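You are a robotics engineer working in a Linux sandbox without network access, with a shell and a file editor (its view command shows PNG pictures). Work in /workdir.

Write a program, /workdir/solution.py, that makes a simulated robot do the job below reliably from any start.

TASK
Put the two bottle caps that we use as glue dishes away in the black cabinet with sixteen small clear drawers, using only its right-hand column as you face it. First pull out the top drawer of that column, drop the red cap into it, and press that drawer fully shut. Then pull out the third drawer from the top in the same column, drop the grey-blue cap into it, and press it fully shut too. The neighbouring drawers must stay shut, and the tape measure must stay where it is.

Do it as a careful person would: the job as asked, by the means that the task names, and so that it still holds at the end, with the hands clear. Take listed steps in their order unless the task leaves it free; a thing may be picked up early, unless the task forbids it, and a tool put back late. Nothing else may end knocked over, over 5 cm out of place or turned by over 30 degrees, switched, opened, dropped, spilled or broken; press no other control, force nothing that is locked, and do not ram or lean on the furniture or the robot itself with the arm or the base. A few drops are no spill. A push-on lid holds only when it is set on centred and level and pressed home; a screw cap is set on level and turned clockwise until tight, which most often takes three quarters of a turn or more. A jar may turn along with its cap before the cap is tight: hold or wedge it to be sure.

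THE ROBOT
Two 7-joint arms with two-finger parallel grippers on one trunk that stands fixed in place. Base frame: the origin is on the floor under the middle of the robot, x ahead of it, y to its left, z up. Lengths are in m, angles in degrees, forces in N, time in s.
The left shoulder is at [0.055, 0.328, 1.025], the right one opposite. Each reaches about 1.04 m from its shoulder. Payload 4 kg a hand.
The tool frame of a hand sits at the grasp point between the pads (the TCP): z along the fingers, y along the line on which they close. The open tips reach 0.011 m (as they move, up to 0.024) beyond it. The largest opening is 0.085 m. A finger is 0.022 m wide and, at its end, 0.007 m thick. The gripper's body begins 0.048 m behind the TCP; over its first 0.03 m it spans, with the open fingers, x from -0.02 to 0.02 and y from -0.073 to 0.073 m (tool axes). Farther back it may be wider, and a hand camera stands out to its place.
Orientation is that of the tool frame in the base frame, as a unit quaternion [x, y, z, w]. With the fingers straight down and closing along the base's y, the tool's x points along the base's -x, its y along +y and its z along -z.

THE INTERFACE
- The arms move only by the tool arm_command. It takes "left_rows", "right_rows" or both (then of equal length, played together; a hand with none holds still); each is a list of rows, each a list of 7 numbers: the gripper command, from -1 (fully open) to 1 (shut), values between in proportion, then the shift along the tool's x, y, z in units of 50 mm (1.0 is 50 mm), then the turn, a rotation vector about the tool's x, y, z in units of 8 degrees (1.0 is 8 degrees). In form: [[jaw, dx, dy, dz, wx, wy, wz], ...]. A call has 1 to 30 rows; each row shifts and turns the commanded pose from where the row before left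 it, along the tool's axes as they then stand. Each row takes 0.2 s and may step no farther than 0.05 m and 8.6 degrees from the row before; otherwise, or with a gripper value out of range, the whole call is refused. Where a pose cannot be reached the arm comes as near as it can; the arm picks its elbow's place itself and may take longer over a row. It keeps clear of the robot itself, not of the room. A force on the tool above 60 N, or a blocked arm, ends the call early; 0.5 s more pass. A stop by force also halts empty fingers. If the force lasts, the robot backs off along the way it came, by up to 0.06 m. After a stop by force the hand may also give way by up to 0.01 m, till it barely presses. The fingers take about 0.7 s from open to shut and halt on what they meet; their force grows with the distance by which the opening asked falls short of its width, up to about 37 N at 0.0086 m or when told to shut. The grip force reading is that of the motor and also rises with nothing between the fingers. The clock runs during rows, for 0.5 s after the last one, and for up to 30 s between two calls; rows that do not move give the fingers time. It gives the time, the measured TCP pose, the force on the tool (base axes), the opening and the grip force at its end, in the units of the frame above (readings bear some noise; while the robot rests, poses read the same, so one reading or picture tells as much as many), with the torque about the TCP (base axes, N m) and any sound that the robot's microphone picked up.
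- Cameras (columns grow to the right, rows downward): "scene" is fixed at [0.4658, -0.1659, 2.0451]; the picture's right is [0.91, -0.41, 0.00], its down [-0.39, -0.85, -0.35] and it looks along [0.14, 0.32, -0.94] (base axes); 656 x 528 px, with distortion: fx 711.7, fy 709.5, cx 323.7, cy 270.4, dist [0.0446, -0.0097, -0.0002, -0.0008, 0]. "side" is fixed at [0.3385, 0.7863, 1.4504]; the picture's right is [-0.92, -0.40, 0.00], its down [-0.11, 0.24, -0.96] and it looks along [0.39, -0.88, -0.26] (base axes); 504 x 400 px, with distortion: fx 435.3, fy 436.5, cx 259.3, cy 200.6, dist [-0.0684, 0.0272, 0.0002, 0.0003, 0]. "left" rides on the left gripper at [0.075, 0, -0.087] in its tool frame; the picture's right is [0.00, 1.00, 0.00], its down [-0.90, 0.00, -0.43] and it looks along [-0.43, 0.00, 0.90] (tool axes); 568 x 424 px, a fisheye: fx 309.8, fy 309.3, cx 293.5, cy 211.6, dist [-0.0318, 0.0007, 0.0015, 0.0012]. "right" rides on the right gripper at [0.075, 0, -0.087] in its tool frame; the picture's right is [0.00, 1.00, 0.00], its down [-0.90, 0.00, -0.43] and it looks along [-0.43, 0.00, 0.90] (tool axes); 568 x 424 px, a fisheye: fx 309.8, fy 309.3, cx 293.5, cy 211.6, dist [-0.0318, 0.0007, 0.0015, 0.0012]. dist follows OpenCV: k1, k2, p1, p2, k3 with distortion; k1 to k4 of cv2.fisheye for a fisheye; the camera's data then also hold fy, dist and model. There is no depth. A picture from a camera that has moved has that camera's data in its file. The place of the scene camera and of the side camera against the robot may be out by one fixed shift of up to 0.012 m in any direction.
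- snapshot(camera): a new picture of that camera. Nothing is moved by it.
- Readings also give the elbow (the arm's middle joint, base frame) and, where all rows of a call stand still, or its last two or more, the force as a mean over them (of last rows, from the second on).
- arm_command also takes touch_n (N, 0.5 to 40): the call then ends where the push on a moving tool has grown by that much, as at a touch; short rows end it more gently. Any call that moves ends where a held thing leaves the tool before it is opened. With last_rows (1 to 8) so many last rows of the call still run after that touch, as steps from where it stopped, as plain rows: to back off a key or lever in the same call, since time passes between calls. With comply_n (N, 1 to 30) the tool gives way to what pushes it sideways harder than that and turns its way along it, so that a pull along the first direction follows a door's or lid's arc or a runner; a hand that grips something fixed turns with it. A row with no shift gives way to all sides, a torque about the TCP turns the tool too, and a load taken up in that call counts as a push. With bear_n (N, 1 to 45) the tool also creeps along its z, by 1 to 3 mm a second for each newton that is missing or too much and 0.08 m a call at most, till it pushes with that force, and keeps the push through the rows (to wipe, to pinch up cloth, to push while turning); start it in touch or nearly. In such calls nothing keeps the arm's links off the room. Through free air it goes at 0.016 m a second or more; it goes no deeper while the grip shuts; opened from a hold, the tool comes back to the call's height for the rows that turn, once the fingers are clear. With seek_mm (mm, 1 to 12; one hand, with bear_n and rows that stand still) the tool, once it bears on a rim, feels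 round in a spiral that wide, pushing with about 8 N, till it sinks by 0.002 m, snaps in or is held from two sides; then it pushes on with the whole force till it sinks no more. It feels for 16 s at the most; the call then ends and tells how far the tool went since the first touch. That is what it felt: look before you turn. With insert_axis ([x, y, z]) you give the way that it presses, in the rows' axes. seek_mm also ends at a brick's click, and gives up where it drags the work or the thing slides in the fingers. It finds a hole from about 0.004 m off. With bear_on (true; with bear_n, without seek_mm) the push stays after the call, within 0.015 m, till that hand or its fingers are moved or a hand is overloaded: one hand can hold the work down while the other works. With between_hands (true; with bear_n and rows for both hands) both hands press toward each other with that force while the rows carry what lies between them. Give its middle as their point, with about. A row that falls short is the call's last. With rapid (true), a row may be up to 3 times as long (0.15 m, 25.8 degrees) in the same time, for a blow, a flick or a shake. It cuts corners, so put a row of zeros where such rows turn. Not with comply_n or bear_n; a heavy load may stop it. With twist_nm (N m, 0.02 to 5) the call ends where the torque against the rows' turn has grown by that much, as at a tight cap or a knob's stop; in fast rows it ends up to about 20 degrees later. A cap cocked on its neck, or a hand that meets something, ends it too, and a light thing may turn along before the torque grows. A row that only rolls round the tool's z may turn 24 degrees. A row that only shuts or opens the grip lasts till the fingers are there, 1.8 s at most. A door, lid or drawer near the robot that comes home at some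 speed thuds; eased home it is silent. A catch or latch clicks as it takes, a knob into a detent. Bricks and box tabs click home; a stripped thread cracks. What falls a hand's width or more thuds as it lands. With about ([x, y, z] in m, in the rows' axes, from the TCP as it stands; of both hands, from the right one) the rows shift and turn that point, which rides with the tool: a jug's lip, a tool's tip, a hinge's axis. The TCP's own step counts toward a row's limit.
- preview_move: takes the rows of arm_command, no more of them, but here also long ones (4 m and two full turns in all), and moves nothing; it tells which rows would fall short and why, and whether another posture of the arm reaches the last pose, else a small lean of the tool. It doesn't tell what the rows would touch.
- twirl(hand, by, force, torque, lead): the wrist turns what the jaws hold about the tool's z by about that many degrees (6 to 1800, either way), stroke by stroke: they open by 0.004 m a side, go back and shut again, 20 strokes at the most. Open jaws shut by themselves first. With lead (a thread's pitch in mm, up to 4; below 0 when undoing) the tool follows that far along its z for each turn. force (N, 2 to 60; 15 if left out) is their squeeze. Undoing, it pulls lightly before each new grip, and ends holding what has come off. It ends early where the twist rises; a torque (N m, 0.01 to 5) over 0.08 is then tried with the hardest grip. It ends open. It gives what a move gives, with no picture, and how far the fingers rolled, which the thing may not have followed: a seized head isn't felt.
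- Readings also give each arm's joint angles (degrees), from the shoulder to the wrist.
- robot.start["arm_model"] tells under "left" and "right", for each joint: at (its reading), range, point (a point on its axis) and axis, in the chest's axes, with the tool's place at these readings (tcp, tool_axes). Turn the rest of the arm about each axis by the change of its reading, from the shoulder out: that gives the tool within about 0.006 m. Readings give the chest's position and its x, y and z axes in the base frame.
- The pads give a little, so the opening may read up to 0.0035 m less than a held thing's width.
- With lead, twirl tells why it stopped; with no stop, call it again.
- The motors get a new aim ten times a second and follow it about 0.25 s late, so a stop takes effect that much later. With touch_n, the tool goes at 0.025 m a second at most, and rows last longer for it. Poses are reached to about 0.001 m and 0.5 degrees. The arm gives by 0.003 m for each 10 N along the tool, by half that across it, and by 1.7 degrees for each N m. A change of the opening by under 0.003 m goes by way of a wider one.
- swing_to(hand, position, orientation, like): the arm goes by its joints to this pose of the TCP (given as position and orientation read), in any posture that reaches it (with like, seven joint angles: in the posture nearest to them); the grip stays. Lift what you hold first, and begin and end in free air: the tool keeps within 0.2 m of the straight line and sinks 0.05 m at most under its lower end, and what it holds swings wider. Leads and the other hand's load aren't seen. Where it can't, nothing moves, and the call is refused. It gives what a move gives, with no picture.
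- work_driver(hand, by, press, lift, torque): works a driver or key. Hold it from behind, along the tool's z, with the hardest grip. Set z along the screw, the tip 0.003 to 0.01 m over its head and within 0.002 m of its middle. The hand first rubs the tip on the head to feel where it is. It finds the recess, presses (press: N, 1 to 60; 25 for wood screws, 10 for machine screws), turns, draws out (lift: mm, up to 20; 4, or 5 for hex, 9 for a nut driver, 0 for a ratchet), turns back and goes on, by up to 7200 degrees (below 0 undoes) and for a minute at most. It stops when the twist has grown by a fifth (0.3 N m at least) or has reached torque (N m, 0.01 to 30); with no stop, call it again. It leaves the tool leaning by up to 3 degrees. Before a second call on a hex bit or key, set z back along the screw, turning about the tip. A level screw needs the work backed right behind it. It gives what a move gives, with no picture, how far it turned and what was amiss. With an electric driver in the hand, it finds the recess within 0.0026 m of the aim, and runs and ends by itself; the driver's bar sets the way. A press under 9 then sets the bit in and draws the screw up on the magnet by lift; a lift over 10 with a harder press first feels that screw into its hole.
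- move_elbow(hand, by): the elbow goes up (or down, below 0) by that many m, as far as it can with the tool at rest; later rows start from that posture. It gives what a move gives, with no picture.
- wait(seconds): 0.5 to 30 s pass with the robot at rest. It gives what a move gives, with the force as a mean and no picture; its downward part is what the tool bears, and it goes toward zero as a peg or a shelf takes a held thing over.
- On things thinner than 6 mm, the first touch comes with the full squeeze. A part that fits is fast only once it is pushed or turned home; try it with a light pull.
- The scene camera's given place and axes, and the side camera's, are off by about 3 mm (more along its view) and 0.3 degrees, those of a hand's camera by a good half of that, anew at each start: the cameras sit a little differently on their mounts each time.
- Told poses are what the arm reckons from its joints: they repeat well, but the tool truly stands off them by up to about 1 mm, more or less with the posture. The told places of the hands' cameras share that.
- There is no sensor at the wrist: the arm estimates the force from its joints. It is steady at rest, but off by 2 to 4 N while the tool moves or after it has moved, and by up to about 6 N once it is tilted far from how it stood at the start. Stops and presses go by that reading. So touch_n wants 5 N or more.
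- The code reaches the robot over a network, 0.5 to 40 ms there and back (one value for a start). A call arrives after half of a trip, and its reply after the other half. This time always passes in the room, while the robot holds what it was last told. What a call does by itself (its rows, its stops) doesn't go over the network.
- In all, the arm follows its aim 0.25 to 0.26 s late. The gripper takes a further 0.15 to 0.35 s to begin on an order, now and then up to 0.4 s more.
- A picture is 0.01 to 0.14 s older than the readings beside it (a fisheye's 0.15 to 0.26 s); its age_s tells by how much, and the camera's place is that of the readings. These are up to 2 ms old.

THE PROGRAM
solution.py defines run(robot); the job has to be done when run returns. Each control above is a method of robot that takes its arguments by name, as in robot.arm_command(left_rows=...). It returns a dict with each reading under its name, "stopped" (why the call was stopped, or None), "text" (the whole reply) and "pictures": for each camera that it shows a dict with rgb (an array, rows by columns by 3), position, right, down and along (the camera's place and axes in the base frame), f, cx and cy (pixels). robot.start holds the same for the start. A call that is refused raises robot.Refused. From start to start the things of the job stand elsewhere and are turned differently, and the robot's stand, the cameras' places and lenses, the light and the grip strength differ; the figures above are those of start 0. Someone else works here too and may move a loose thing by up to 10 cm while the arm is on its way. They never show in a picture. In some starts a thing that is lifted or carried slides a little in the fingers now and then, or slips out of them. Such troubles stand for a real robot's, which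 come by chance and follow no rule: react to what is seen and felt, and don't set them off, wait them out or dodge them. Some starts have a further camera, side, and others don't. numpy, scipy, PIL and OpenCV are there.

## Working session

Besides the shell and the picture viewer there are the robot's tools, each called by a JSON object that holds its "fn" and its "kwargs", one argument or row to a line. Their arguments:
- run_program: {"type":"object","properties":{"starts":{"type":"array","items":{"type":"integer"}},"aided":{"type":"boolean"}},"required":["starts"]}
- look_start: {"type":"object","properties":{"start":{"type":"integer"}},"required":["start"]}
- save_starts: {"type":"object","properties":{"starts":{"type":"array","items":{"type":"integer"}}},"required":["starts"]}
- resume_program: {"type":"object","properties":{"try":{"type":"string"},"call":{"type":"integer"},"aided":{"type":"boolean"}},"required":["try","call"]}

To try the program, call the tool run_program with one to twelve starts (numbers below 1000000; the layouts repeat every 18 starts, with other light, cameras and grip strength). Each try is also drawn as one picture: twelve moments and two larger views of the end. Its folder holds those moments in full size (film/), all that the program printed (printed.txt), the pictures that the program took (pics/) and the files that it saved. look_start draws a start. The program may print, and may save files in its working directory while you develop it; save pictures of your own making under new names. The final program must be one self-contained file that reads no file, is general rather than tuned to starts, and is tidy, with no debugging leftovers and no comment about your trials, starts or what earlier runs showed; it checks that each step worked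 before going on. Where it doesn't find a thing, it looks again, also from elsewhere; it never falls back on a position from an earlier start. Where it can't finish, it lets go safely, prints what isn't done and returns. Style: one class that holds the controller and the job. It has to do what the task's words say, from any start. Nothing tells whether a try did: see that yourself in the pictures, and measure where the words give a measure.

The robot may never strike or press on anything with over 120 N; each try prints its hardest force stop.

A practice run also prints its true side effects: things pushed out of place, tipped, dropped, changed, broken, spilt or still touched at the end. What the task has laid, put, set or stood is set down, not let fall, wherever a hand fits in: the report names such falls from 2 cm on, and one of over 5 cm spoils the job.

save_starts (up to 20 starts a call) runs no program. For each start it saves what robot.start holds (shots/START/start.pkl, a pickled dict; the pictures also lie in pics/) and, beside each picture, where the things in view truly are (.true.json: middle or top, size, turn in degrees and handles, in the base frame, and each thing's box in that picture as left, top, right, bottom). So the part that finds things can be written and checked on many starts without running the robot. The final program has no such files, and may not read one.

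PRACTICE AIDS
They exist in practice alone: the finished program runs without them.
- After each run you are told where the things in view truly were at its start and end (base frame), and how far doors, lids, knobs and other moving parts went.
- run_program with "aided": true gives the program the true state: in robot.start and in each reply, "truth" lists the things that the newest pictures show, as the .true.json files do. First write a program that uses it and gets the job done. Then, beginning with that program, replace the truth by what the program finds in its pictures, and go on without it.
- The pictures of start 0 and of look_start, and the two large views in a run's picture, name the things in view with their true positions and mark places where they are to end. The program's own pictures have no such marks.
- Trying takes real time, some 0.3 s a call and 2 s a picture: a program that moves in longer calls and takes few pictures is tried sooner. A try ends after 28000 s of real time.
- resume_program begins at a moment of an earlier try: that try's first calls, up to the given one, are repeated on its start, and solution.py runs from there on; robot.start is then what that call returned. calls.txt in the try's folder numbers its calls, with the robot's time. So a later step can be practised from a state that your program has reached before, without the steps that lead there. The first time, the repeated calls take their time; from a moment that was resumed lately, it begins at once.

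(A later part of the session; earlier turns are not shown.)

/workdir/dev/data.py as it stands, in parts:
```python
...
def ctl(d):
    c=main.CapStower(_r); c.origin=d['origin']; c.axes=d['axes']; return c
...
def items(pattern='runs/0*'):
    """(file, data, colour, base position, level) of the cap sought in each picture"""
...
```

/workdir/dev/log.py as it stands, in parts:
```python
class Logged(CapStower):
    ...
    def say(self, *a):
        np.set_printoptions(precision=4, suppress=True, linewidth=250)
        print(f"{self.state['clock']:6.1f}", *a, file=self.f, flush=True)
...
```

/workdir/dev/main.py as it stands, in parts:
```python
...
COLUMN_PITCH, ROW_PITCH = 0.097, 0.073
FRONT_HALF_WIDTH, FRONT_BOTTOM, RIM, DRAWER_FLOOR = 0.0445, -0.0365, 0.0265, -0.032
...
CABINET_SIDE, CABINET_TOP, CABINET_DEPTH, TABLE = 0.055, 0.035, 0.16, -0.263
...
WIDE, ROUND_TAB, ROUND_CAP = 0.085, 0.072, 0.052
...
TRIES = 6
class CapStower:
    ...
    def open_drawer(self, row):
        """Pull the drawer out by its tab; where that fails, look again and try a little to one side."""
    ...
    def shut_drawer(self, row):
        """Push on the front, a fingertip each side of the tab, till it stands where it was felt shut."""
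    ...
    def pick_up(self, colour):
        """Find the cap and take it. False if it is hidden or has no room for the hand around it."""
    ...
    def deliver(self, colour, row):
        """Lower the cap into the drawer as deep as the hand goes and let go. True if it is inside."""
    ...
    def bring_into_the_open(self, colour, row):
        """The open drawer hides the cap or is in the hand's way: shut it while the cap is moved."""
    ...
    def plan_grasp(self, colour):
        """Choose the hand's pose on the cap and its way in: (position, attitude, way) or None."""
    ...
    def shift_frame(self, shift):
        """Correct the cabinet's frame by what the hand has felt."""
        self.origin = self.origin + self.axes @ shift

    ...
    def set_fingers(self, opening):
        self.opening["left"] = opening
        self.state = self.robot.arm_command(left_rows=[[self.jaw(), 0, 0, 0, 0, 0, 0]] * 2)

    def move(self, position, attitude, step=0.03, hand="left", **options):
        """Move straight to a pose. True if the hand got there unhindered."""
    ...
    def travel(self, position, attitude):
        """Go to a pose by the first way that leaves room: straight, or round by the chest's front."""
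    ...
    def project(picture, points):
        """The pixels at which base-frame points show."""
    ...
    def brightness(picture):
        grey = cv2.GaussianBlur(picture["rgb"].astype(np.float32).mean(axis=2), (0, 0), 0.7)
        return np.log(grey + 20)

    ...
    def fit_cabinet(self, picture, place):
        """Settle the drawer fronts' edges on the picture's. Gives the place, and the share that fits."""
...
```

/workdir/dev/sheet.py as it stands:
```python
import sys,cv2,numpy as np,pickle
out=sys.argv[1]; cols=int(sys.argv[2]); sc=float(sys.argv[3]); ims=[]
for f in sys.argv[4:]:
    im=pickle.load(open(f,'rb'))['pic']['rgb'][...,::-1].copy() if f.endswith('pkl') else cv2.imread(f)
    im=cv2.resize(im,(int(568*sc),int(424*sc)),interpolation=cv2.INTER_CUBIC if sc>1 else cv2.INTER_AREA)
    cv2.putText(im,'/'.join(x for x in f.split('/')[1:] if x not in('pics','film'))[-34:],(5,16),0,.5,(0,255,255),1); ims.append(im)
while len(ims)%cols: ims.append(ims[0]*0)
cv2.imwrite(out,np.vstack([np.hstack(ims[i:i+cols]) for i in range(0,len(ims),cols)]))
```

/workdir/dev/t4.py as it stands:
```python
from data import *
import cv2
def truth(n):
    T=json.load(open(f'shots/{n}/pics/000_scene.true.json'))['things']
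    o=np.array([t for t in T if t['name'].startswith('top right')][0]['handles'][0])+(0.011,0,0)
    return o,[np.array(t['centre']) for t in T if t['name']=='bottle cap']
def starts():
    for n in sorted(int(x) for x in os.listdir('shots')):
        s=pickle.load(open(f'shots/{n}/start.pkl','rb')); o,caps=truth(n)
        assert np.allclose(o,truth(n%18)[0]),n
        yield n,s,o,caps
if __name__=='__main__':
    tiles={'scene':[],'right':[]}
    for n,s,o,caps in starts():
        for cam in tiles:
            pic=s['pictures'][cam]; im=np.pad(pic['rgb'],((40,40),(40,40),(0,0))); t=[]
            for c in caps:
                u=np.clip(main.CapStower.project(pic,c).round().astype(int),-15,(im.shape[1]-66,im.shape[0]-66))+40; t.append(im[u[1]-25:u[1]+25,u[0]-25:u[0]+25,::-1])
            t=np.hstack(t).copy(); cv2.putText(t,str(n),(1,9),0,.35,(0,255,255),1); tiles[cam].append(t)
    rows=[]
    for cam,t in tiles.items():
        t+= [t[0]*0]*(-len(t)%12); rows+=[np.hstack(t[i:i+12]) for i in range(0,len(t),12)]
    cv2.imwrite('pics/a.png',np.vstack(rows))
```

{"fn": "run_program", "kwargs": {
  "starts": [137,114,20]
}}

```text
start 137: the program ran to its end; ended at 322 s after 190 calls; force stops 0; side effects: bottle cap red was dropped, not set down; bottle cap blue was dropped, not set down; picture: runs/009_start137/film.png
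truly, at the start (base frame, m): top right small parts cabinet drawer middle [0.702, 0.225, 1.128], slid to 0.0 (shut 0.0, open 0.125); bottle cap middle [0.44, -0.079, 0.886], turned -57.0 degrees; top right small parts cabinet drawer inside top [0.704, 0.225, 1.111], turned -90.0 degrees; third right small parts cabinet drawer middle [0.702, 0.225, 0.982], slid to 0.0 (shut 0.0, open 0.125); bottle cap middle [0.464, -0.016, 0.886], turned -21.0 degrees; third right small parts cabinet drawer inside top [0.704, 0.225, 0.965], turned -90.0 degrees; second right small parts cabinet drawer middle [0.702, 0.225, 1.055], slid to 0.0 (shut 0.0, open 0.125); top third small parts cabinet drawer middle [0.702, 0.322, 1.128], slid to 0.0 (shut 0.0, open 0.125); second third small parts cabinet drawer middle [0.702, 0.322, 1.055], slid to 0.0 (shut 0.0, open 0.125); top second small parts cabinet drawer middle [0.702, 0.419, 1.128], slid to 0.0 (shut 0.0, open 0.125); second second small parts cabinet drawer middle [0.702, 0.419, 1.055], slid to 0.0 (shut 0.0, open 0.125); third third small parts cabinet drawer middle [0.702, 0.322, 0.982], slid to 0.0 (shut 0.0, open 0.125); third second small parts cabinet drawer middle [0.702, 0.419, 0.982], slid to 0.0 (shut 0.0, open 0.125); top left small parts cabinet drawer middle [0.702, 0.516, 1.128], slid to 0.0 (shut 0.0, open 0.125); second left small parts cabinet drawer middle [0.702, 0.516, 1.055], slid to 0.0 (shut 0.0, open 0.125); bottom third small parts cabinet drawer middle [0.702, 0.322, 0.909], slid to 0.0 (shut 0.0, open 0.125)
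truly, at the end (base frame, m): top right small parts cabinet drawer middle [0.702, 0.225, 1.128], slid to -0.0 (shut 0.0, open 0.125); bottle cap middle [0.668, 0.224, 1.117], turned 79.0 degrees; top right small parts cabinet drawer inside top [0.704, 0.225, 1.111], turned -90.0 degrees; third right small parts cabinet drawer middle [0.702, 0.225, 0.982], slid to -0.0 (shut 0.0, open 0.125); bottle cap middle [0.67, 0.227, 0.971], turned -122.0 degrees; second right small parts cabinet drawer middle [0.702, 0.225, 1.055], slid to 0.0 (shut 0.0, open 0.125); top third small parts cabinet drawer middle [0.702, 0.322, 1.128], slid to 0.0 (shut 0.0, open 0.125); second third small parts cabinet drawer middle [0.702, 0.322, 1.055], slid to 0.0 (shut 0.0, open 0.125); tape measure middle [0.62, 0.03, 0.913], turned -120.0 degrees; third third small parts cabinet drawer middle [0.702, 0.322, 0.982], slid to 0.0 (shut 0.0, open 0.125); top second small parts cabinet drawer middle [0.702, 0.419, 1.128], slid to 0.0 (shut 0.0, open 0.125); second second small parts cabinet drawer middle [0.702, 0.419, 1.055], slid to 0.0 (shut 0.0, open 0.125); bottom right small parts cabinet drawer middle [0.702, 0.225, 0.909], slid to 0.0 (shut 0.0, open 0.125); bottom third small parts cabinet drawer middle [0.702, 0.322, 0.909], slid to 0.0 (shut 0.0, open 0.125); third second small parts cabinet drawer middle [0.702, 0.419, 0.982], slid to 0.0 (shut 0.0, open 0.125); top chest drawer middle [0.505, 0.19, 0.749], slid to 0.0 (shut 0.0, open 0.343)
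truly, parts that move: top right small parts cabinet drawer slides from 0 (shut) to 125 (open) mm: 0 at the start, 0 to 119.4 on the way, -0 at the end; third right small parts cabinet drawer slides from 0 (shut) to 125 (open) mm: 0 at the start, 0 to 119 on the way, -0 at the end; second right small parts cabinet drawer slides from 0 (shut) to 125 (open) mm: 0 at the start, 0 to 0 on the way, 0 at the end; top third small parts cabinet drawer slides from 0 (shut) to 125 (open) mm: 0 at the start, 0 to 0 on the way, 0 at the end; second third small parts cabinet drawer slides from 0 (shut) to 125 (open) mm: 0 at the start, 0 to 0 on the way, 0 at the end; top second small parts cabinet drawer slides from 0 (shut) to 125 (open) mm: 0 at the start, 0 to 0 on the way, 0 at the end; second second small parts cabinet drawer slides from 0 (shut) to 125 (open) mm: 0 at the start, 0 to 0 on the way, 0 at the end; third third small parts cabinet drawer slides from 0 (shut) to 125 (open) mm: 0 at the start, 0 to 0 on the way, 0 at the end
The top drawer is out by 120 mm.
The top drawer is shut.
The third drawer is out by 119 mm.
The third drawer is shut.
Done: both caps are in their drawers, and the drawers are shut.

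start 114: the program ran to its end; ended at 168 s after 112 calls; force stops 0; side effects: bottle cap red was dropped, not set down; picture: runs/009_start114/film.png
truly, at the start (base frame, m): top right small parts cabinet drawer middle [0.702, 0.025, 1.128], slid to 0.0 (shut 0.0, open 0.125); bottle cap middle [0.45, -0.132, 0.886], turned 166.0 degrees; third right small parts cabinet drawer middle [0.702, 0.025, 0.982], slid to 0.0 (shut 0.0, open 0.125); bottle cap middle [0.382, -0.101, 0.886], turned -131.0 degrees; second right small parts cabinet drawer middle [0.702, 0.025, 1.055], slid to 0.0 (shut 0.0, open 0.125); top left small parts cabinet drawer middle [0.702, 0.316, 1.128], slid to 0.0 (shut 0.0, open 0.125); second left small parts cabinet drawer middle [0.702, 0.316, 1.055], slid to 0.0 (shut 0.0, open 0.125); top second small parts cabinet drawer middle [0.702, 0.219, 1.128], slid to 0.0 (shut 0.0, open 0.125); second second small parts cabinet drawer middle [0.702, 0.219, 1.055], slid to 0.0 (shut 0.0, open 0.125); third left small parts cabinet drawer middle [0.702, 0.316, 0.982], slid to 0.0 (shut 0.0, open 0.125); third second small parts cabinet drawer middle [0.702, 0.219, 0.982], slid to 0.0 (shut 0.0, open 0.125); dust mask middle [0.517, 0.54, 0.832], turned -110.0 degrees; top third small parts cabinet drawer middle [0.702, 0.122, 1.128], slid to 0.0 (shut 0.0, open 0.125); bottom left small parts cabinet drawer middle [0.702, 0.316, 0.909], slid to 0.0 (shut 0.0, open 0.125); second third small parts cabinet drawer middle [0.702, 0.122, 1.055], slid to 0.0 (shut 0.0, open 0.125); bottom second small parts cabinet drawer middle [0.702, 0.219, 0.909], slid to 0.0 (shut 0.0, open 0.125)
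truly, at the end (base frame, m): top right small parts cabinet drawer middle [0.702, 0.025, 1.128], slid to -0.0 (shut 0.0, open 0.125); bottle cap middle [-0.045, -0.152, 0.061], turned -29.0 degrees; third right small parts cabinet drawer middle [0.702, 0.025, 0.982], slid to 0.0 (shut 0.0, open 0.125); bottle cap middle [0.382, -0.101, 0.886], turned -131.0 degrees; second right small parts cabinet drawer middle [0.702, 0.025, 1.055], slid to 0.0 (shut 0.0, open 0.125); top third small parts cabinet drawer middle [0.702, 0.122, 1.128], slid to 0.0 (shut 0.0, open 0.125); second third small parts cabinet drawer middle [0.702, 0.122, 1.055], slid to 0.0 (shut 0.0, open 0.125); third third small parts cabinet drawer middle [0.702, 0.122, 0.982], slid to 0.0 (shut 0.0, open 0.125); top second small parts cabinet drawer middle [0.702, 0.219, 1.128], slid to 0.0 (shut 0.0, open 0.125); second second small parts cabinet drawer middle [0.702, 0.219, 1.055], slid to 0.0 (shut 0.0, open 0.125); tape measure middle [0.677, -0.137, 0.913], turned -120.0 degrees; bottom right small parts cabinet drawer middle [0.702, 0.025, 0.909], slid to 0.0 (shut 0.0, open 0.125); bottom third small parts cabinet drawer middle [0.702, 0.122, 0.909], slid to 0.0 (shut 0.0, open 0.125); third second small parts cabinet drawer middle [0.702, 0.219, 0.982], slid to 0.0 (shut 0.0, open 0.125); top chest drawer middle [0.505, -0.01, 0.749], slid to 0.0 (shut 0.0, open 0.343)
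truly, parts that move: top right small parts cabinet drawer slides from 0 (shut) to 125 (open) mm: 0 at the start, 0 to 119.4 on the way, -0 at the end; third right small parts cabinet drawer slides from 0 (shut) to 125 (open) mm: 0 at the start, 0 to 0 on the way, 0 at the end; second right small parts cabinet drawer slides from 0 (shut) to 125 (open) mm: 0 at the start, 0 to 0 on the way, 0 at the end; top left small parts cabinet drawer slides from 0 (shut) to 125 (open) mm: 0 at the start, 0 to 0 on the way, 0 at the end; second left small parts cabinet drawer slides from 0 (shut) to 125 (open) mm: 0 at the start, 0 to 0 on the way, 0 at the end; top second small parts cabinet drawer slides from 0 (shut) to 125 (open) mm: 0 at the start, 0 to 0 on the way, 0 at the end; second second small parts cabinet drawer slides from 0 (shut) to 125 (open) mm: 0 at the start, 0 to 0 on the way, 0 at the end; third left small parts cabinet drawer slides from 0 (shut) to 125 (open) mm: 0 at the start, 0 to 0 on the way, 0 at the end
The top drawer is out by 120 mm.
The top drawer is shut.
Stopped: the red cap is nowhere to be seen.
Not done: the red cap is not shut away in the top drawer.
Not done: the grey-blue cap is not shut away in the third drawer.

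start 20: the program ran to its end; ended at 335 s after 202 calls; force stops 0; side effects: bottle cap blue was dropped, not set down; bottle cap red was dropped, not set down; picture: runs/009_start20/film.png
truly, at the start (base frame, m): top right small parts cabinet drawer middle [0.852, 0.175, 1.128], slid to 0.0 (shut 0.0, open 0.125); bottle cap middle [0.538, -0.08, 0.886], turned -168.0 degrees; third right small parts cabinet drawer middle [0.852, 0.175, 0.982], slid to 0.0 (shut 0.0, open 0.125); bottle cap middle [0.567, 0.021, 0.886], turned 143.0 degrees; second right small parts cabinet drawer middle [0.852, 0.175, 1.055], slid to 0.0 (shut 0.0, open 0.125)
truly, at the end (base frame, m): top right small parts cabinet drawer middle [0.852, 0.175, 1.128], slid to -0.0 (shut 0.0, open 0.125); bottle cap middle [0.824, 0.174, 1.117], turned -129.0 degrees; top right small parts cabinet drawer inside top [0.854, 0.175, 1.111], turned -90.0 degrees; third right small parts cabinet drawer middle [0.852, 0.175, 0.982], slid to -0.0 (shut 0.0, open 0.125); bottle cap middle [0.824, 0.174, 0.971], turned 75.0 degrees; second right small parts cabinet drawer middle [0.852, 0.175, 1.055], slid to 0.0 (shut 0.0, open 0.125); top third small parts cabinet drawer middle [0.852, 0.272, 1.128], slid to 0.0 (shut 0.0, open 0.125); second third small parts cabinet drawer middle [0.852, 0.272, 1.055], slid to 0.0 (shut 0.0, open 0.125); third third small parts cabinet drawer middle [0.852, 0.272, 0.982], slid to 0.0 (shut 0.0, open 0.125); top second small parts cabinet drawer middle [0.852, 0.369, 1.128], slid to 0.0 (shut 0.0, open 0.125); second second small parts cabinet drawer middle [0.852, 0.369, 1.055], slid to 0.0 (shut 0.0, open 0.125); bottom right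 small parts cabinet drawer middle [0.852, 0.175, 0.909], slid to 0.0 (shut 0.0, open 0.125); bottom third small parts cabinet drawer middle [0.852, 0.272, 0.909], slid to 0.0 (shut 0.0, open 0.125); third second small parts cabinet drawer middle [0.852, 0.369, 0.982], slid to 0.0 (shut 0.0, open 0.125); top chest drawer middle [0.655, 0.14, 0.749], slid to 0.0 (shut 0.0, open 0.343)
truly, parts that move: top right small parts cabinet drawer slides from 0 (shut) to 125 (open) mm: 0 at the start, 0 to 119.3 on the way, -0 at the end; third right small parts cabinet drawer slides from 0 (shut) to 125 (open) mm: 0 at the start, 0 to 119.2 on the way, -0 at the end; second right small parts cabinet drawer slides from 0 (shut) to 125 (open) mm: 0 at the start, 0 to 0 on the way, 0 at the end; top third small parts cabinet drawer slides from 0 (shut) to 125 (open) mm: 0 at the start, 0 to 0 on the way, 0 at the end; second third small parts cabinet drawer slides from 0 (shut) to 125 (open) mm: 0 at the start, 0 to 0 on the way, 0 at the end; third third small parts cabinet drawer slides from 0 (shut) to 125 (open) mm: 0 at the start, 0 to 0 on the way, 0 at the end; top second small parts cabinet drawer slides from 0 (shut) to 125 (open) mm: 0 at the start, 0 to 0 on the way, 0 at the end; second second small parts cabinet drawer slides from 0 (shut) to 125 (open) mm: 0 at the start, 0 to 0 on the way, 0 at the end
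The top drawer is out by 119 mm.
The top drawer is shut.
The third drawer is out by 119 mm.
The third drawer is shut.
Done: both caps are in their drawers, and the drawers are shut.
```

```bash
cd /workdir; for r in runs/009_*; do echo $r; grep -E "DROP|note_things|grasp_cap|set_fingers \[0.0\]" $r/log.txt | python3 -c "
import sys,re,numpy as np
o=[]
for l in sys.stdin:
    if 'DROP' in l: print(' '.join(o)); o=[re.sub(' +',' ',l.strip())]
    elif 'note' in l:
        c=re.search(r\"\['(.*?)'\]\",l).group(1); m=re.search(r\"'%s': array\(\[(.*?)\]\"%c,l)
        s=str(np.round([float(x) for x in m.group(1).split(',')],2 )[:2])+('E' if float(m.group(1).split(',')[2])>.89 else '') if m else '-'
        if not o or s!=o[-1] or s=='-': o.append(s)
    elif 'grasp' in l: o.append(l.split('->')[1][:3])
    else: o.append('w'+l.split('(')[1][:6])
print(' '.join(o))
"; done; ls runs/009_start114/*.pkl | tr '\n' ' '
```

```text
runs/009_start114
[ 0.45 -0.13] w0.0301  Tr
47.1 DROP 18 [ 0.4686 -0.1617 1.1362] [ 0.45 -0.12] w0.0304  Tr
67.4 DROP 45 [ 0.4693 -0.1549 1.1391] [ 0.6 -0.2] [ 0.62 -0.21] w0.0304  Tr
91.5 DROP 70 [ 0.4636 -0.1637 1.1084] [ 0.49 -0.15] w0.0301  Tr
115.0 DROP 85 [ 0.4528 -0.1786 1.1448] - - - - - - - - - - - -
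runs/009_start137
[ 0.44 -0.08] w0.0304  Tr
58.1 DROP 18 [0.4422 0.0346 1.1491] [0.45 0.03] [0.45 0.04] w0.0299  Tr
82.3 DROP 45 [0.4714 0.0637 1.0913] [0.56 0.08] [0.57 0.08] [0.56 0.08] w0.0304  Tr
104.8 DROP 70 [0.4513 0.0027 1.1055] [0.56 0.17] w0.0304  Tr
129.0 DROP 85 [0.4786 0.0056 1.0767] [0.58 0.07] w0.0299  Tr [ 0.47 -0.02] [ 0.46 -0.02] w0.0304  Tr
210.6 DROP 18 [0.455 0.0535 1.0726] [0.46 0.06] [0.46 0.05] w0.0299  Tr
231.1 DROP 45 [0.4587 0.0379 1.142 ] [0.47 0.02] w0.0304  Tr
252.5 DROP 70 [0.4496 0.0481 1.073 ] [0.45 0.04] w0.0299  Tr
276.6 DROP 85 [0.4441 0.0464 1.0719] [0.43 0.05] w0.0304  Tr
runs/009_start20
[ 0.54 -0.08] - [ 0.58 -0.15] [ 0.57 -0.15] w0.0304  Tr
66.4 DROP 18 [ 0.6241 -0.0513 1.0751] [ 0.63 -0.06] w0.03,   Tr
87.2 DROP 45 [ 0.6062 -0.048 1.0897] [ 0.74 -0.01] [ 0.75 -0.01] w0.0304  Tr
113.0 DROP 70 [ 0.6119 -0.022 1.1318] [0.74 0.09] [0.75 0.1 ] [0.75 0.09] w0.0308  Tr
138.0 DROP 85 [ 0.5964 -0.0562 1.0585] [ 0.5  -0.05] [ 0.5  -0.06] [ 0.5  -0.05] w0.0304  Tr [0.56 0.02] [0.57 0.02] w0.0304  Tr
220.6 DROP 18 [ 0.5983 -0.0453 1.1132] [ 0.6  -0.05] w0.0304  Tr
242.1 DROP 45 [ 0.6186 -0.0431 1.1404] [ 0.56 -0.08] w0.03,   Tr
264.6 DROP 70 [ 0.6066 -0.0365 1.1158] [0.72 0.  ] [0.73 0.  ] w0.03,   Tr
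288.2 DROP 85 [ 0.5888 -0.0304 1.0605] [ 0.71 -0.  ] [ 0.72 -0.01] [ 0.71 -0.01] w0.0304  Tr
runs/009_start114/01_find_cabinet.pkl runs/009_start114/02_measure_cabinet.pkl runs/009_start114/03_search_cap.pkl runs/009_start114/04_line_up.pkl runs/009_start114/05_line_up.pkl runs/009_start114/06_search_cap.pkl runs/009_start114/07_line_up.pkl runs/009_start114/08_line_up.pkl runs/009_start114/09_search_cap.pkl runs/009_start114/10_line_up.pkl runs/009_start114/11_line_up.pkl runs/009_start114/12_line_up.pkl runs/009_start114/13_search_cap.pkl runs/009_start114/14_line_up.pkl runs/009_start114/15_line_up.pkl runs/009_start114/16_search_cap.pkl runs/009_start114/17_search_cap.pkl runs/009_start114/18_search_cap.pkl runs/009_start114/19_search_cap.pkl runs/009_start114/20_search_cap.pkl runs/009_start114/21_search_cap.pkl runs/009_start114/22_seen_in_drawer.pkl runs/009_start114/23_seen_in_drawer.pkl runs/009_start114/24_search_cap.pkl runs/009_start114/25_search_cap.pkl runs/009_start114/26_search_cap.pkl runs/009_start114/27_search_cap.pkl runs/009_start114/28_search_cap.pkl runs/009_start114/29_search_cap.pkl 
```

```bash
cd /workdir; cat > dev/t9.py <<'E'
from data import *
from t4 import truth
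from scipy.ndimage import map_coordinates
from main import *
# mean position of each kind of edge in the picture against the true model, per column
res={}; fits=[]
for f in sorted(glob.glob('runs/00[4569]*/02_*.pkl')):
    d=pickle.load(open(f,'rb')); c=ctl(d); n=int(f.split('start')[1].split('/')[0]); o=truth(n%18)[0]; pic=d['pic']; sh=c.brightness(pic)
    fits.append(c.fit_cabinet(pic,np.append(d['origin'],0))[0]-np.append(o,0))
    s=np.arange(-.008,.0081,.00025)
    for col in range(4):
        for row in range(4):
            y,z=col*COLUMN_PITCH,-row*ROW_PITCH
            for k,(e,inw,al) in dict(R=((0,y-FRONT_HALF_WIDTH,z-.005),(0,1,0),(0,0,.02)),L=((0,y+FRONT_HALF_WIDTH,z-.005),(0,-1,0),(0,0,.02)),B=((0,y,z+FRONT_BOTTOM),(0,0,1),(0,.03,0)),T=((0,y,z+RIM),(0,0,-1),(0,.03,0))).items():
                P=o+e+s[:,None,None]*np.array(inw)+np.linspace(-1,1,9)[None,:,None]*np.array(al); u=c.project(pic,P)
                v=map_coordinates(sh,[u[...,1],u[...,0]],order=1,cval=np.nan).mean(1); g=np.gradient(v)
                if np.isfinite(g).all() and g.max()>.04: res.setdefault((k,col,row),[]).append(s[g.argmax()]*np.sum(inw)*1000)
np.set_printoptions(precision=1,suppress=True,linewidth=200)
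print(np.mean(fits,0)*[1e3,1e3,1e3,1],np.std(fits,0)*[1e3,1e3,1e3,1],len(fits))
for k in 'RLBT': print(k,[np.array([np.mean(res[k,c,r]) if len(res.get((k,c,r),[]))>12 else np.nan for c in range(4)]) for r in range(4)])
E
python3 dev/t9.py | sed 's/array//g'; python3 dev/sheet.py pics/a.png 2 1 runs/006_start28/02*.pkl runs/006_start33/02*.pkl
```

```text
[-0.8 -2.7 -0.5  0.1] [2.6 2.  1.9 0.2] 21
R [([-1.8, -4. , -4. , -3.7]), ([-2.1, -4.3, -4.2, -4.1]), ([-2.4, -4.7, -4.7, -4.5]), ([-2.5, -4.8, -4.9, -4.5])]
L [([-1.9, -2.9, -2.8,  nan]), ([-2.2, -3. , -3. ,  nan]), ([-2.4, -3.2, -3.5,  nan]), ([-2.6, -3.3, -3.5,  nan])]
B [([-0.7, -1.1, -0.9,  nan]), ([-1.5, -0.5, -0.7, -0.8]), ([-0.8, -0.5, -0.3, -0.2]), ([nan, nan, nan, nan])]
T [([-0.1, -0.2, -0.7,  nan]), ([3.7, 2. , 1.8, nan]), ([2.3, 1.6, 1.4, 1.4]), ([0.8, 0.9, 0.3, 0.9])]
```

View /workdir/pics/a.png

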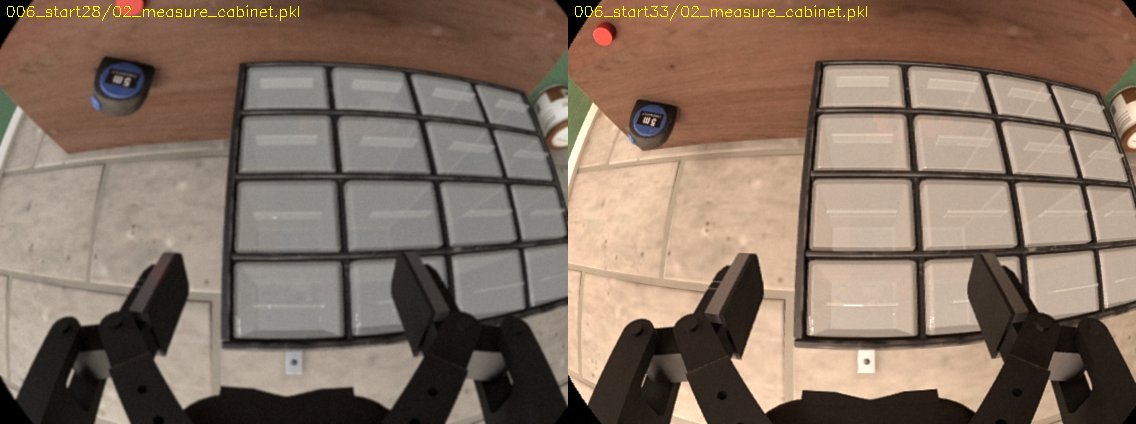

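```bash
cd /workdir; for r in runs/00[4569]*; do grep -m1 note_things $r/log.txt | grep -c "'tape', None" ; done | tr '\n' ' '
cat > dev/place.py <<'E'


class Placer(Logged):
    """Practice only: stands the caps in awkward places and spoils the cabinet's estimate."""
    def measure_cabinet(self):
        super().measure_cabinet(); self.shift_frame((0, -0.008, 0))
    def put_at(self, colour, x, y):
        self.caps[colour] = np.array([x, y, TABLE + .006]); g = self.plan_grasp(colour); self.caps.pop(colour)
        self.say('PLACE', colour, x, y, g is not None)
        if g is None: return
        p, a, w = g
        self.travel(p - .09 * w, a); self.move(p - .012 * w, a, step=.005, touch_n=6); self.move(p + (0, 0, .0045), a, step=.002, touch_n=6)
        self.set_fingers(ROUND_CAP); self.holding = False; self.move(p - .09 * w, a)
    def put_away(self, colour, row):
        if row == 2:
            self.pick_up(colour); self.put_at(colour, -0.055, 0.0)
        self.open_drawer(row)
        spots = ((-.035, -.10), (-.05, .03), (-.04, -.33), (-.25, -.35)) if row == 0 else ((-.06, -.085), (-.125, -0.01), (-.15, .1))
        for x, y in spots:
            if not self.holding and not self.pick_up(colour):
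                self.bring_into_the_open(colour, row); self.pick_up(colour)
            self.put_at(colour, x, y)
        for _ in range(TRIES):
            if not self.holding and not self.pick_up(colour):
                self.bring_into_the_open(colour, row)
            elif self.deliver(colour, row):
                return self.shut_drawer(row)


def run(robot):
    Placer(robot).run()
E
cat dev/main.py dev/log.py dev/place.py > solution.py; python3 -c "import solution"
```

```text
0 0 1 0 1 0 0 1 1 0 0 0 0 0 1 1 0 1 1 0 1 
```

{"fn": "run_program", "kwargs": {
  "starts": [121,108,132]
}}

```text
start 121: the program ran to its end; ended at 547 s after 331 calls; force stops 0; side effects: none; picture: runs/010_start121/film.png
truly, at the start (base frame, m): top right small parts cabinet drawer middle [0.602, 0.225, 1.128], slid to 0.0 (shut 0.0, open 0.125); bottle cap middle [0.449, -0.023, 0.886], turned -51.0 degrees; third right small parts cabinet drawer middle [0.602, 0.225, 0.982], slid to 0.0 (shut 0.0, open 0.125); bottle cap middle [0.268, 0.073, 0.886], turned 72.0 degrees; third right small parts cabinet drawer inside top [0.604, 0.225, 0.965], turned -90.0 degrees; second right small parts cabinet drawer middle [0.602, 0.225, 1.055], slid to 0.0 (shut 0.0, open 0.125); top third small parts cabinet drawer middle [0.602, 0.322, 1.128], slid to 0.0 (shut 0.0, open 0.125); second third small parts cabinet drawer middle [0.602, 0.322, 1.055], slid to 0.0 (shut 0.0, open 0.125); top second small parts cabinet drawer middle [0.602, 0.419, 1.128], slid to 0.0 (shut 0.0, open 0.125); second second small parts cabinet drawer middle [0.602, 0.419, 1.055], slid to 0.0 (shut 0.0, open 0.125); third third small parts cabinet drawer middle [0.602, 0.322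, 0.982], slid to 0.0 (shut 0.0, open 0.125); third second small parts cabinet drawer middle [0.602, 0.419, 0.982], slid to 0.0 (shut 0.0, open 0.125); top left small parts cabinet drawer middle [0.602, 0.516, 1.128], slid to 0.0 (shut 0.0, open 0.125); second left small parts cabinet drawer middle [0.602, 0.516, 1.055], slid to 0.0 (shut 0.0, open 0.125); bottom third small parts cabinet drawer middle [0.602, 0.322, 0.909], slid to 0.0 (shut 0.0, open 0.125); third left small parts cabinet drawer middle [0.602, 0.516, 0.982], slid to 0.0 (shut 0.0, open 0.125)
truly, at the end (base frame, m): top right small parts cabinet drawer middle [0.602, 0.225, 1.128], slid to -0.0 (shut 0.0, open 0.125); bottle cap middle [0.573, 0.224, 1.117], turned 104.0 degrees; third right small parts cabinet drawer middle [0.602, 0.225, 0.982], slid to -0.0 (shut 0.0, open 0.125); bottle cap middle [0.37, 0.319, 0.886], turned -27.0 degrees; second right small parts cabinet drawer middle [0.602, 0.225, 1.055], slid to 0.0 (shut 0.0, open 0.125); top third small parts cabinet drawer middle [0.602, 0.322, 1.128], slid to 0.0 (shut 0.0, open 0.125); second third small parts cabinet drawer middle [0.602, 0.322, 1.055], slid to 0.0 (shut 0.0, open 0.125); third third small parts cabinet drawer middle [0.602, 0.322, 0.982], slid to 0.0 (shut 0.0, open 0.125); top second small parts cabinet drawer middle [0.602, 0.419, 1.128], slid to 0.0 (shut 0.0, open 0.125); tape measure middle [0.537, 0.03, 0.913], turned -120.0 degrees; second second small parts cabinet drawer middle [0.602, 0.419, 1.055], slid to 0.0 (shut 0.0, open 0.125); bottom right small parts cabinet drawer middle [0.602, 0.225, 0.909], slid to 0.0 (shut 0.0, open 0.125); bottom third small parts cabinet drawer middle [0.602, 0.322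, 0.909], slid to 0.0 (shut 0.0, open 0.125); third second small parts cabinet drawer middle [0.602, 0.419, 0.982], slid to 0.0 (shut 0.0, open 0.125); top chest drawer middle [0.405, 0.19, 0.749], slid to 0.0 (shut 0.0, open 0.343)
truly, parts that move: top right small parts cabinet drawer slides from 0 (shut) to 125 (open) mm: 0 at the start, 0 to 119.8 on the way, -0 at the end; third right small parts cabinet drawer slides from 0 (shut) to 125 (open) mm: 0 at the start, 0 to 119.8 on the way, -0 at the end; second right small parts cabinet drawer slides from 0 (shut) to 125 (open) mm: 0 at the start, 0 to 0 on the way, 0 at the end; top third small parts cabinet drawer slides from 0 (shut) to 125 (open) mm: 0 at the start, 0 to 0 on the way, 0 at the end; second third small parts cabinet drawer slides from 0 (shut) to 125 (open) mm: 0 at the start, 0 to 0 on the way, 0 at the end; top second small parts cabinet drawer slides from 0 (shut) to 125 (open) mm: 0 at the start, 0 to 0 on the way, 0 at the end; second second small parts cabinet drawer slides from 0 (shut) to 125 (open) mm: 0 at the start, 0 to 0 on the way, 0 at the end; third third small parts cabinet drawer slides from 0 (shut) to 125 (open) mm: 0 at the start, 0 to 0 on the way, 0 at the end
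The top drawer is out by 120 mm.
The top drawer is shut.
The third drawer is out by 119 mm.
The third drawer is shut.
The third drawer is out by 119 mm.
Stopped: the grey-blue cap cannot be gripped.
The third drawer is shut.
Not done: the grey-blue cap is not shut away in the third drawer.

start 108: the program ran to its end; ended at 118 s after 61 calls; force stops 0; side effects: none; picture: runs/010_start108/film.png
truly, at the start (base frame, m): top right small parts cabinet drawer middle [0.902, 0.125, 1.128], slid to 0.0 (shut 0.0, open 0.125); bottle cap middle [0.69, -0.113, 0.886], turned 39.0 degrees; third right small parts cabinet drawer middle [0.902, 0.125, 0.982], slid to 0.0 (shut 0.0, open 0.125); bottle cap middle [0.651, -0.005, 0.886], turned -159.0 degrees; second right small parts cabinet drawer middle [0.902, 0.125, 1.055], slid to 0.0 (shut 0.0, open 0.125)
truly, at the end (base frame, m): top right small parts cabinet drawer middle [0.902, 0.125, 1.128], slid to -0.0 (shut 0.0, open 0.125); bottle cap middle [0.711, 0.071, 0.886], turned 59.0 degrees; third right small parts cabinet drawer middle [0.902, 0.125, 0.982], slid to 0.0 (shut 0.0, open 0.125); bottle cap middle [0.651, -0.005, 0.886], turned -159.0 degrees; second right small parts cabinet drawer middle [0.902, 0.125, 1.055], slid to 0.0 (shut 0.0, open 0.125); top third small parts cabinet drawer middle [0.902, 0.222, 1.128], slid to 0.0 (shut 0.0, open 0.125); second third small parts cabinet drawer middle [0.902, 0.222, 1.055], slid to 0.0 (shut 0.0, open 0.125); tape measure middle [0.807, -0.07, 0.913], turned -120.0 degrees; third third small parts cabinet drawer middle [0.902, 0.222, 0.982], slid to 0.0 (shut 0.0, open 0.125); top second small parts cabinet drawer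 middle [0.902, 0.319, 1.128], slid to 0.0 (shut 0.0, open 0.125); second second small parts cabinet drawer middle [0.902, 0.319, 1.055], slid to 0.0 (shut 0.0, open 0.125); bottom right small parts cabinet drawer middle [0.902, 0.125, 0.909], slid to 0.0 (shut 0.0, open 0.125); bottom third small parts cabinet drawer middle [0.902, 0.222, 0.909], slid to 0.0 (shut 0.0, open 0.125); third second small parts cabinet drawer middle [0.902, 0.319, 0.982], slid to 0.0 (shut 0.0, open 0.125); top chest drawer middle [0.705, 0.09, 0.749], slid to 0.0 (shut 0.0, open 0.343)
truly, parts that move: top right small parts cabinet drawer slides from 0 (shut) to 125 (open) mm: 0 at the start, 0 to 120.1 on the way, -0 at the end; third right small parts cabinet drawer slides from 0 (shut) to 125 (open) mm: 0 at the start, 0 to 0 on the way, 0 at the end; second right small parts cabinet drawer slides from 0 (shut) to 125 (open) mm: 0 at the start, 0 to 0 on the way, 0 at the end; top third small parts cabinet drawer slides from 0 (shut) to 125 (open) mm: 0 at the start, 0 to 0 on the way, 0 at the end; second third small parts cabinet drawer slides from 0 (shut) to 125 (open) mm: 0 at the start, 0 to 0 on the way, 0 at the end; third third small parts cabinet drawer slides from 0 (shut) to 125 (open) mm: 0 at the start, 0 to 0 on the way, 0 at the end; top second small parts cabinet drawer slides from 0 (shut) to 125 (open) mm: 0 at the start, 0 to 0 on the way, 0 at the end; second second small parts cabinet drawer slides from 0 (shut) to 125 (open) mm: 0 at the start, 0 to 0 on the way, 0 at the end
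The top drawer is out by 119 mm.
Stopped: the hand did not get to its place (stopped in row 1 (left hand): the held thing left the tool; the commanded pose is now the measured one).
The top drawer is shut.
Not done: the red cap is not shut away in the top drawer.
Not done: the grey-blue cap is not shut away in the third drawer.

start 132: the program ran to its end; ended at 450 s after 257 calls; force stops 0; side effects: none; picture: runs/010_start132/film.png
truly, at the start (base frame, m): top right small parts cabinet drawer middle [0.702, 0.025, 1.128], slid to 0.0 (shut 0.0, open 0.125); bottle cap middle [0.45, -0.132, 0.886], turned 166.0 degrees; third right small parts cabinet drawer middle [0.702, 0.025, 0.982], slid to 0.0 (shut 0.0, open 0.125); bottle cap middle [0.382, -0.101, 0.886], turned -131.0 degrees; second right small parts cabinet drawer middle [0.702, 0.025, 1.055], slid to 0.0 (shut 0.0, open 0.125); top left small parts cabinet drawer middle [0.702, 0.316, 1.128], slid to 0.0 (shut 0.0, open 0.125); second left small parts cabinet drawer middle [0.702, 0.316, 1.055], slid to 0.0 (shut 0.0, open 0.125); top second small parts cabinet drawer middle [0.702, 0.219, 1.128], slid to 0.0 (shut 0.0, open 0.125); second second small parts cabinet drawer middle [0.702, 0.219, 1.055], slid to 0.0 (shut 0.0, open 0.125); third left small parts cabinet drawer middle [0.702, 0.316, 0.982], slid to 0.0 (shut 0.0, open 0.125); third second small parts cabinet drawer middle [0.702, 0.219, 0.982], slid to 0.0 (shut 0.0, open 0.125); dust mask middle [0.517, 0.54, 0.832], turned -110.0 degrees; top third small parts cabinet drawer middle [0.702, 0.122, 1.128], slid to 0.0 (shut 0.0, open 0.125); bottom left small parts cabinet drawer middle [0.702, 0.316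, 0.909], slid to 0.0 (shut 0.0, open 0.125); second third small parts cabinet drawer middle [0.702, 0.122, 1.055], slid to 0.0 (shut 0.0, open 0.125); bottom second small parts cabinet drawer middle [0.702, 0.219, 0.909], slid to 0.0 (shut 0.0, open 0.125)
truly, at the end (base frame, m): top right small parts cabinet drawer middle [0.702, 0.025, 1.128], slid to -0.0 (shut 0.0, open 0.125); bottle cap middle [0.671, 0.024, 1.117], turned -153.0 degrees; top right small parts cabinet drawer inside top [0.704, 0.025, 1.111], turned -90.0 degrees; third right small parts cabinet drawer middle [0.702, 0.025, 0.982], slid to -0.0 (shut 0.0, open 0.125); bottle cap middle [0.677, 0.02, 0.971], turned -100.0 degrees; second right small parts cabinet drawer middle [0.702, 0.025, 1.055], slid to 0.0 (shut 0.0, open 0.125); top third small parts cabinet drawer middle [0.702, 0.122, 1.128], slid to 0.0 (shut 0.0, open 0.125); second third small parts cabinet drawer middle [0.702, 0.122, 1.055], slid to 0.0 (shut 0.0, open 0.125); third third small parts cabinet drawer middle [0.702, 0.122, 0.982], slid to 0.0 (shut 0.0, open 0.125); top second small parts cabinet drawer middle [0.702, 0.219, 1.128], slid to 0.0 (shut 0.0, open 0.125); second second small parts cabinet drawer middle [0.702, 0.219, 1.055], slid to 0.0 (shut 0.0, open 0.125); tape measure middle [0.677, -0.137, 0.913], turned -120.0 degrees; bottom right small parts cabinet drawer middle [0.702, 0.025, 0.909], slid to 0.0 (shut 0.0, open 0.125); bottom third small parts cabinet drawer middle [0.702, 0.122, 0.909], slid to 0.0 (shut 0.0, open 0.125); third second small parts cabinet drawer middle [0.702, 0.219, 0.982], slid to 0.0 (shut 0.0, open 0.125); top chest drawer middle [0.505, -0.01, 0.749], slid to 0.0 (shut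 0.0, open 0.343)
truly, parts that move: top right small parts cabinet drawer slides from 0 (shut) to 125 (open) mm: 0 at the start, 0 to 118.3 on the way, -0 at the end; third right small parts cabinet drawer slides from 0 (shut) to 125 (open) mm: 0 at the start, 0 to 118.6 on the way, -0 at the end; second right small parts cabinet drawer slides from 0 (shut) to 125 (open) mm: 0 at the start, 0 to 0 on the way, 0 at the end; top left small parts cabinet drawer slides from 0 (shut) to 125 (open) mm: 0 at the start, 0 to 0 on the way, 0 at the end; second left small parts cabinet drawer slides from 0 (shut) to 125 (open) mm: 0 at the start, 0 to 0 on the way, 0 at the end; top second small parts cabinet drawer slides from 0 (shut) to 125 (open) mm: 0 at the start, 0 to 0 on the way, 0 at the end; second second small parts cabinet drawer slides from 0 (shut) to 125 (open) mm: 0 at the start, 0 to 0 on the way, 0 at the end; third left small parts cabinet drawer slides from 0 (shut) to 125 (open) mm: 0 at the start, 0 to 0 on the way, 0 at the end
The top drawer is out by 119 mm.
The top drawer is shut.
The third drawer is out by 119 mm.
The third drawer is shut.
The third drawer is out by 119 mm.
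The third drawer is shut.
Done: both caps are in their drawers, and the drawers are shut.
```

```bash
cd /workdir; cat > dev/lg.sh <<'E'
sed -E "s/array//g; s/np\.//g; s/float64//g; s/; the commanded.*//; s/ elb \[[^]]*\]//; s/stopped in row//; s/\(left hand\)//; s/'touch_n': /t/; s/the force on the tool changed.*/touch/; s/ +/ /g" $1/log.txt
E
sh dev/lg.sh runs/010_start108 | grep -v "look\|note_th" | sed -n '9,200p' | cut -c1-165 | head -64
```

```text
 23.5 fit_cabinet [] -> (([0.8301, 0.1213, 1.1438, 0.3051]), (0.9719438877755511)) 
 25.5 mv [-0.0556 0. 0.007 ] p45 y-0 err [0.2 0.7 0.9] F [0.2, -1.8, 0.0] w 0.0725 q [ -4 50 -78 57 86 75 125] 
 27.5 mv [-0.0286 0. 0.007 ] p45 y-0 {t7} err [-3.8 -1. 1.2] F [-2.2, -3.1, 0.8] w 0.0725 q [ -1 52 -76 51 86 74 129] NOK 6 : touch
 28.8 mv [0.0004 0. 0.007 ] p45 y-0 {t7} err [-31.9 -0.1 1.5] F [-1.9, -2.8, 2.2] w 0.0725 q [ -1 52 -76 50 86 75 130] NOK 4 : touch
 29.9 mv [0.0004 0. 0.007 ] p45 y-0 {t7} err [-31.8 -0. 1.5] F [-2.8, -1.7, 1.9] w 0.0729 q [ -1 52 -75 51 86 74 129] NOK 3 : touch
 29.9 press [7] -> False 
 30.6 mv [-0.0556 0. 0.007 ] p45 y-0 err [ 0.5 0.2 -2.5] F [-0.3, -2.6, 0.6] w 0.0725 q [ -4 49 -76 58 85 73 125] 
 30.6 pinch_tab [0] -> False 
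 32.5 mv [-0.13 0. 0. ] p45 y-0 err [-0.3 -1. 0.1] F [-0.4, -1.2, 0.4] w 0.0725 q [-10 43 -79 75 83 73 114] 
 32.5 fit_cabinet [] -> (([0.8253, 0.1242, 1.1428, 0.3169]), (0.977319587628866)) 
 34.4 mv [-0.0556 0. 0.007 ] p45 y-0 err [0.7 0.6 0.6] F [-0.6, -3.9, -0.3] w 0.0725 q [ -6 49 -77 60 84 73 124] 
 36.1 mv [-0.0286 0. 0.007 ] p45 y0 {t7} err [-0.1 -0.1 -1. ] F [-0.8, -1.7, 0.0] w 0.0725 q [ -3 51 -75 53 85 73 129] 
 38.6 mv [0.0004 0. 0.007 ] p45 y0 {t7} err [-16.3 -0. 0.8] F [-1.1, -1.6, 1.9] w 0.0725 q [ -1 52 -74 49 84 73 132] NOK 10 : touch
 38.6 press [7] -> True 
 40.1 mv [-0.0251 0. 0.007 ] p45 y-0 err [ 0.4 0.4 -0.9] F [-0.6, -1.7, 0.8] w 0.0725 q [ -2 52 -74 51 84 73 130] 
 41.4 set_fingers [0.0465] -> None (0.0559, 24.7)
 41.4 pinch_tab [0] -> True 
 42.5 mv [-0.0369 0.0018 0.0062] p45 y-0 {'comply_n': 4} err [ 1.1 0.2 -0.2] F [-0.1, 2.7, 0.1] w 0.0559 q [ -3 50 -74 54 84 73 128] 
 45.0 mv [-0.1439 0. 0.0062] p45 y-0 {'comply_n': 4} err [-0.4 0.7 -0.5] F [0.2, 0.5, -2.0] w 0.0555 q [-12 39 -77 78 79 71 113] 
 46.9 set_fingers [0.072] -> None (0.0725, 0.0)
 47.8 mv [-0.1806 0. 0.007 ] p45 y-0 err [-0.1 -0.9 1.5] F [0.5, -3.6, 0.2] w 0.0725 q [-15 35 -79 84 76 70 110] 
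 47.8 pull_out [0] -> True 
 47.8 open_drawer [0] -> None ('origin', ([0.8289, 0.1242, 1.1428]))
 49.8 mv [-0.27 -0.17 -0.013] p22 y-0 err [-0.5 -0.7 0.2] F [-1.2, -1.2, 0.6] w 0.0851 q [ 20 46 -72 49 66 98 115] 
 49.8 plan_grasp ['red'] -> True ('room', (0.04009748685040345), 'way', ([ 0., -0., -1.]))
 52.4 mv [-0.1507 -0.2378 -0.149 ] p24 y-0 err [-0.9 0.4 0.3] F [-1.0, -1.2, -0.7] w 0.0525 q [ 31 64 -64 29 75 88 125] 
 55.6 mv [-0.1443 -0.2361 -0.204 ] p24 y-0 {t8} err [ 0.7 0.2 -0.3] F [0.3, -2.3, -0.6] w 0.0525 q [ 28 67 -62 36 76 82 120] 
 55.6 line_up ['red'] -> True 
 57.7 mv [-0.1465 -0.2364 -0.23 ] p24 y-0 {t7} err [0. 0.2 0.6] F [0.3, -1.7, -0.5] w 0.0525 q [ 26 68 -63 40 77 80 117] 
 60.0 mv [-0.1465 -0.2364 -0.259 ] p24 y-1 {t6} err [ 0. 0. 19.3] F [-0.7, -1.7, 1.5] w 0.0525 q [ 26 69 -63 41 77 79 116] NOK 9 : touch
 60.0 press [6] -> True 
 60.8 mv [-0.1465 -0.2364 -0.2352] p24 y-0 err [-0.2 -0.2 -0.4] F [-0.7, -2.6, -0.9] w 0.0525 q [ 26 68 -63 41 77 79 116] 
 62.3 set_fingers [0.0] -> None (0.0307, 26.8)
 64.6 mv [-0.1465 -0.2364 -0.149 ] p24 y-0 err [ 0.6 0.8 -0.1] F [-0.3, -2.0, -0.8] w 0.0307 q [ 31 64 -62 29 74 86 125] 
 64.6 grasp_cap [] -> True ('origin', ([0.8289, 0.1242, 1.1421]))
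 64.6 plan_grasp ['red'] -> True ('room', (0.0058348025350674695), 'way', ([ 1.0627, -0.1435, -1. ]))
 64.6 PLACE red -0.035 -0.1 True
 66.6 mv [-0.1427 -0.0855 -0.1504] p47 y-8 err [-0.3 -0.2 1.2] F [-0.1, -2.3, -0.6] w 0.0307 q [ -2 48 -63 91 96 57 93] 
 71.9 mv [-0.0598 -0.0966 -0.2284] p47 y-8 {t6} err [ 0.5 -1.1 0.1] F [-0.3, -2.0, 1.0] w 0.0307 q [ 3 60 -56 79 104 51 94] 
 74.0 mv [-0.0471 -0.0984 -0.2359] p47 y-8 {t6} err [0. 0.3 2. ] F [-2.3, -3.0, 3.4] w 0.0307 q [ 3 62 -56 76 102 50 97] 
 75.3 set_fingers [0.052] -> None (0.0525, 0.0)
 77.6 mv [-0.1427 -0.0855 -0.1504] p47 y-8 err [-1. -1.4 -0.1] F [0.1, -2.3, -0.2] w 0.0525 q [ -1 48 -63 91 96 57 92] 
 79.6 mv [-0.27 -0.17 -0.013] p22 y-0 err [-0.4 -0.2 -0.6] F [0.5, -1.2, 0.4] w 0.0851 q [ 21 45 -68 50 63 96 115] 
 79.6 plan_grasp ['red'] -> True ('room', (0.011210528376565311), 'way', ([ 1.0628, -0.1428, -1. ]))
 82.2 mv [-0.1486 -0.0826 -0.1504] p47 y-8 err [0.6 0.2 0.6] F [-0.7, -2.0, -0.5] w 0.0525 q [ -2 47 -62 93 96 56 92] 
 86.4 mv [-0.0857 -0.0913 -0.2054] p47 y-8 {t8} err [0.3 0.3 0.5] F [0.2, -2.5, 0.8] w 0.0525 q [ 1 56 -58 83 101 53 94] 
 86.4 line_up ['red'] -> True 
 88.8 mv [-0.0575 -0.0966 -0.2314] p47 y-8 {t7} err [ 0.1 -1.2 1. ] F [-0.9, -0.9, 0.4] w 0.0525 q [ 3 61 -56 78 104 51 95] 
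 91.0 mv [-0.0479 -0.0979 -0.2604] p47 y-8 {t6} err [-6. 0.3 19.9] F [-0.9, -2.8, 1.7] w 0.0525 q [ 3 62 -56 78 104 51 94] NOK 9 : touch
 91.0 press [6] -> True 
 91.9 mv [-0.0479 -0.0979 -0.236 ] p47 y-8 err [-0.9 0.6 -0.3] F [-1.1, -2.7, -0.8] w 0.0525 q [ 3 62 -56 77 103 50 96] 
 93.4 set_fingers [0.0] -> None (0.0303, 26.6)
 95.3 mv [-0.1436 -0.0851 -0.1504] p47 y-8 err [ 0.8 0.1 -0.4] F [1.5, -1.2, -0.5] w 0.0303 q [ -1 47 -61 92 96 55 91] 
 95.3 grasp_cap [] -> True ('origin', ([0.8289, 0.1242, 1.142 ]))
 95.3 plan_grasp ['red'] -> True ('room', (0.02457716650485723), 'way', ([ 0.8835, 0.1738, -1. ]))
 95.3 PLACE red -0.05 0.03 True
 97.4 mv [-0.1399 0.0123 -0.1498] p42 y11 err [ 0.1 -0.3 2.2] F [-1.0, -1.2, -0.2] w 0.0 q [ -4 45 -60 88 86 65 89] NOK 4 : the held thing left the tool
 98.1 mv [-0.1399 0.0123 -0.1498] p42 y11 {t10} err [ 0.1 -0.3 2.1] F [-1.1, -2.1, 0.2] w 0.0 q [ -4 45 -60 88 86 65 89] NOK 1 : the held thing left the tool
 99.6 set_fingers [0.008] -> None (0.0081, 0.1)
 102.3 mv [-0.1724 0.0053 -0.1104] p42 y11 {t10} err [-0.3 0.2 0.4] F [-0.9, -2.3, 1.2] w 0.0081 q [ -4 40 -62 90 81 68 90] 
 104.1 mv [-0.1806 0. 0.007 ] p45 y-0 err [ 0.3 -0.2 -0.7] F [1.3, -2.8, 1.0] w 0.0725 q [-14 32 -73 84 72 66 111] 
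 112.1 mv [-0.0286 0. 0.007 ] p45 y-0 {t10} err [-0.8 0.6 1.5] F [-1.3, -1.8, 1.1] w 0.0725 q [ -2 48 -67 52 77 69 131] 
 114.4 mv [0.0004 0. 0.007 ] p45 y-0 {t10} err [-20.3 -0.5 2.1] F [-3.5, -2.4, 0.1] w 0.0722 q [ 0 49 -66 49 77 69 133] NOK 9 : touch
 114.4 press [10] -> True 
```

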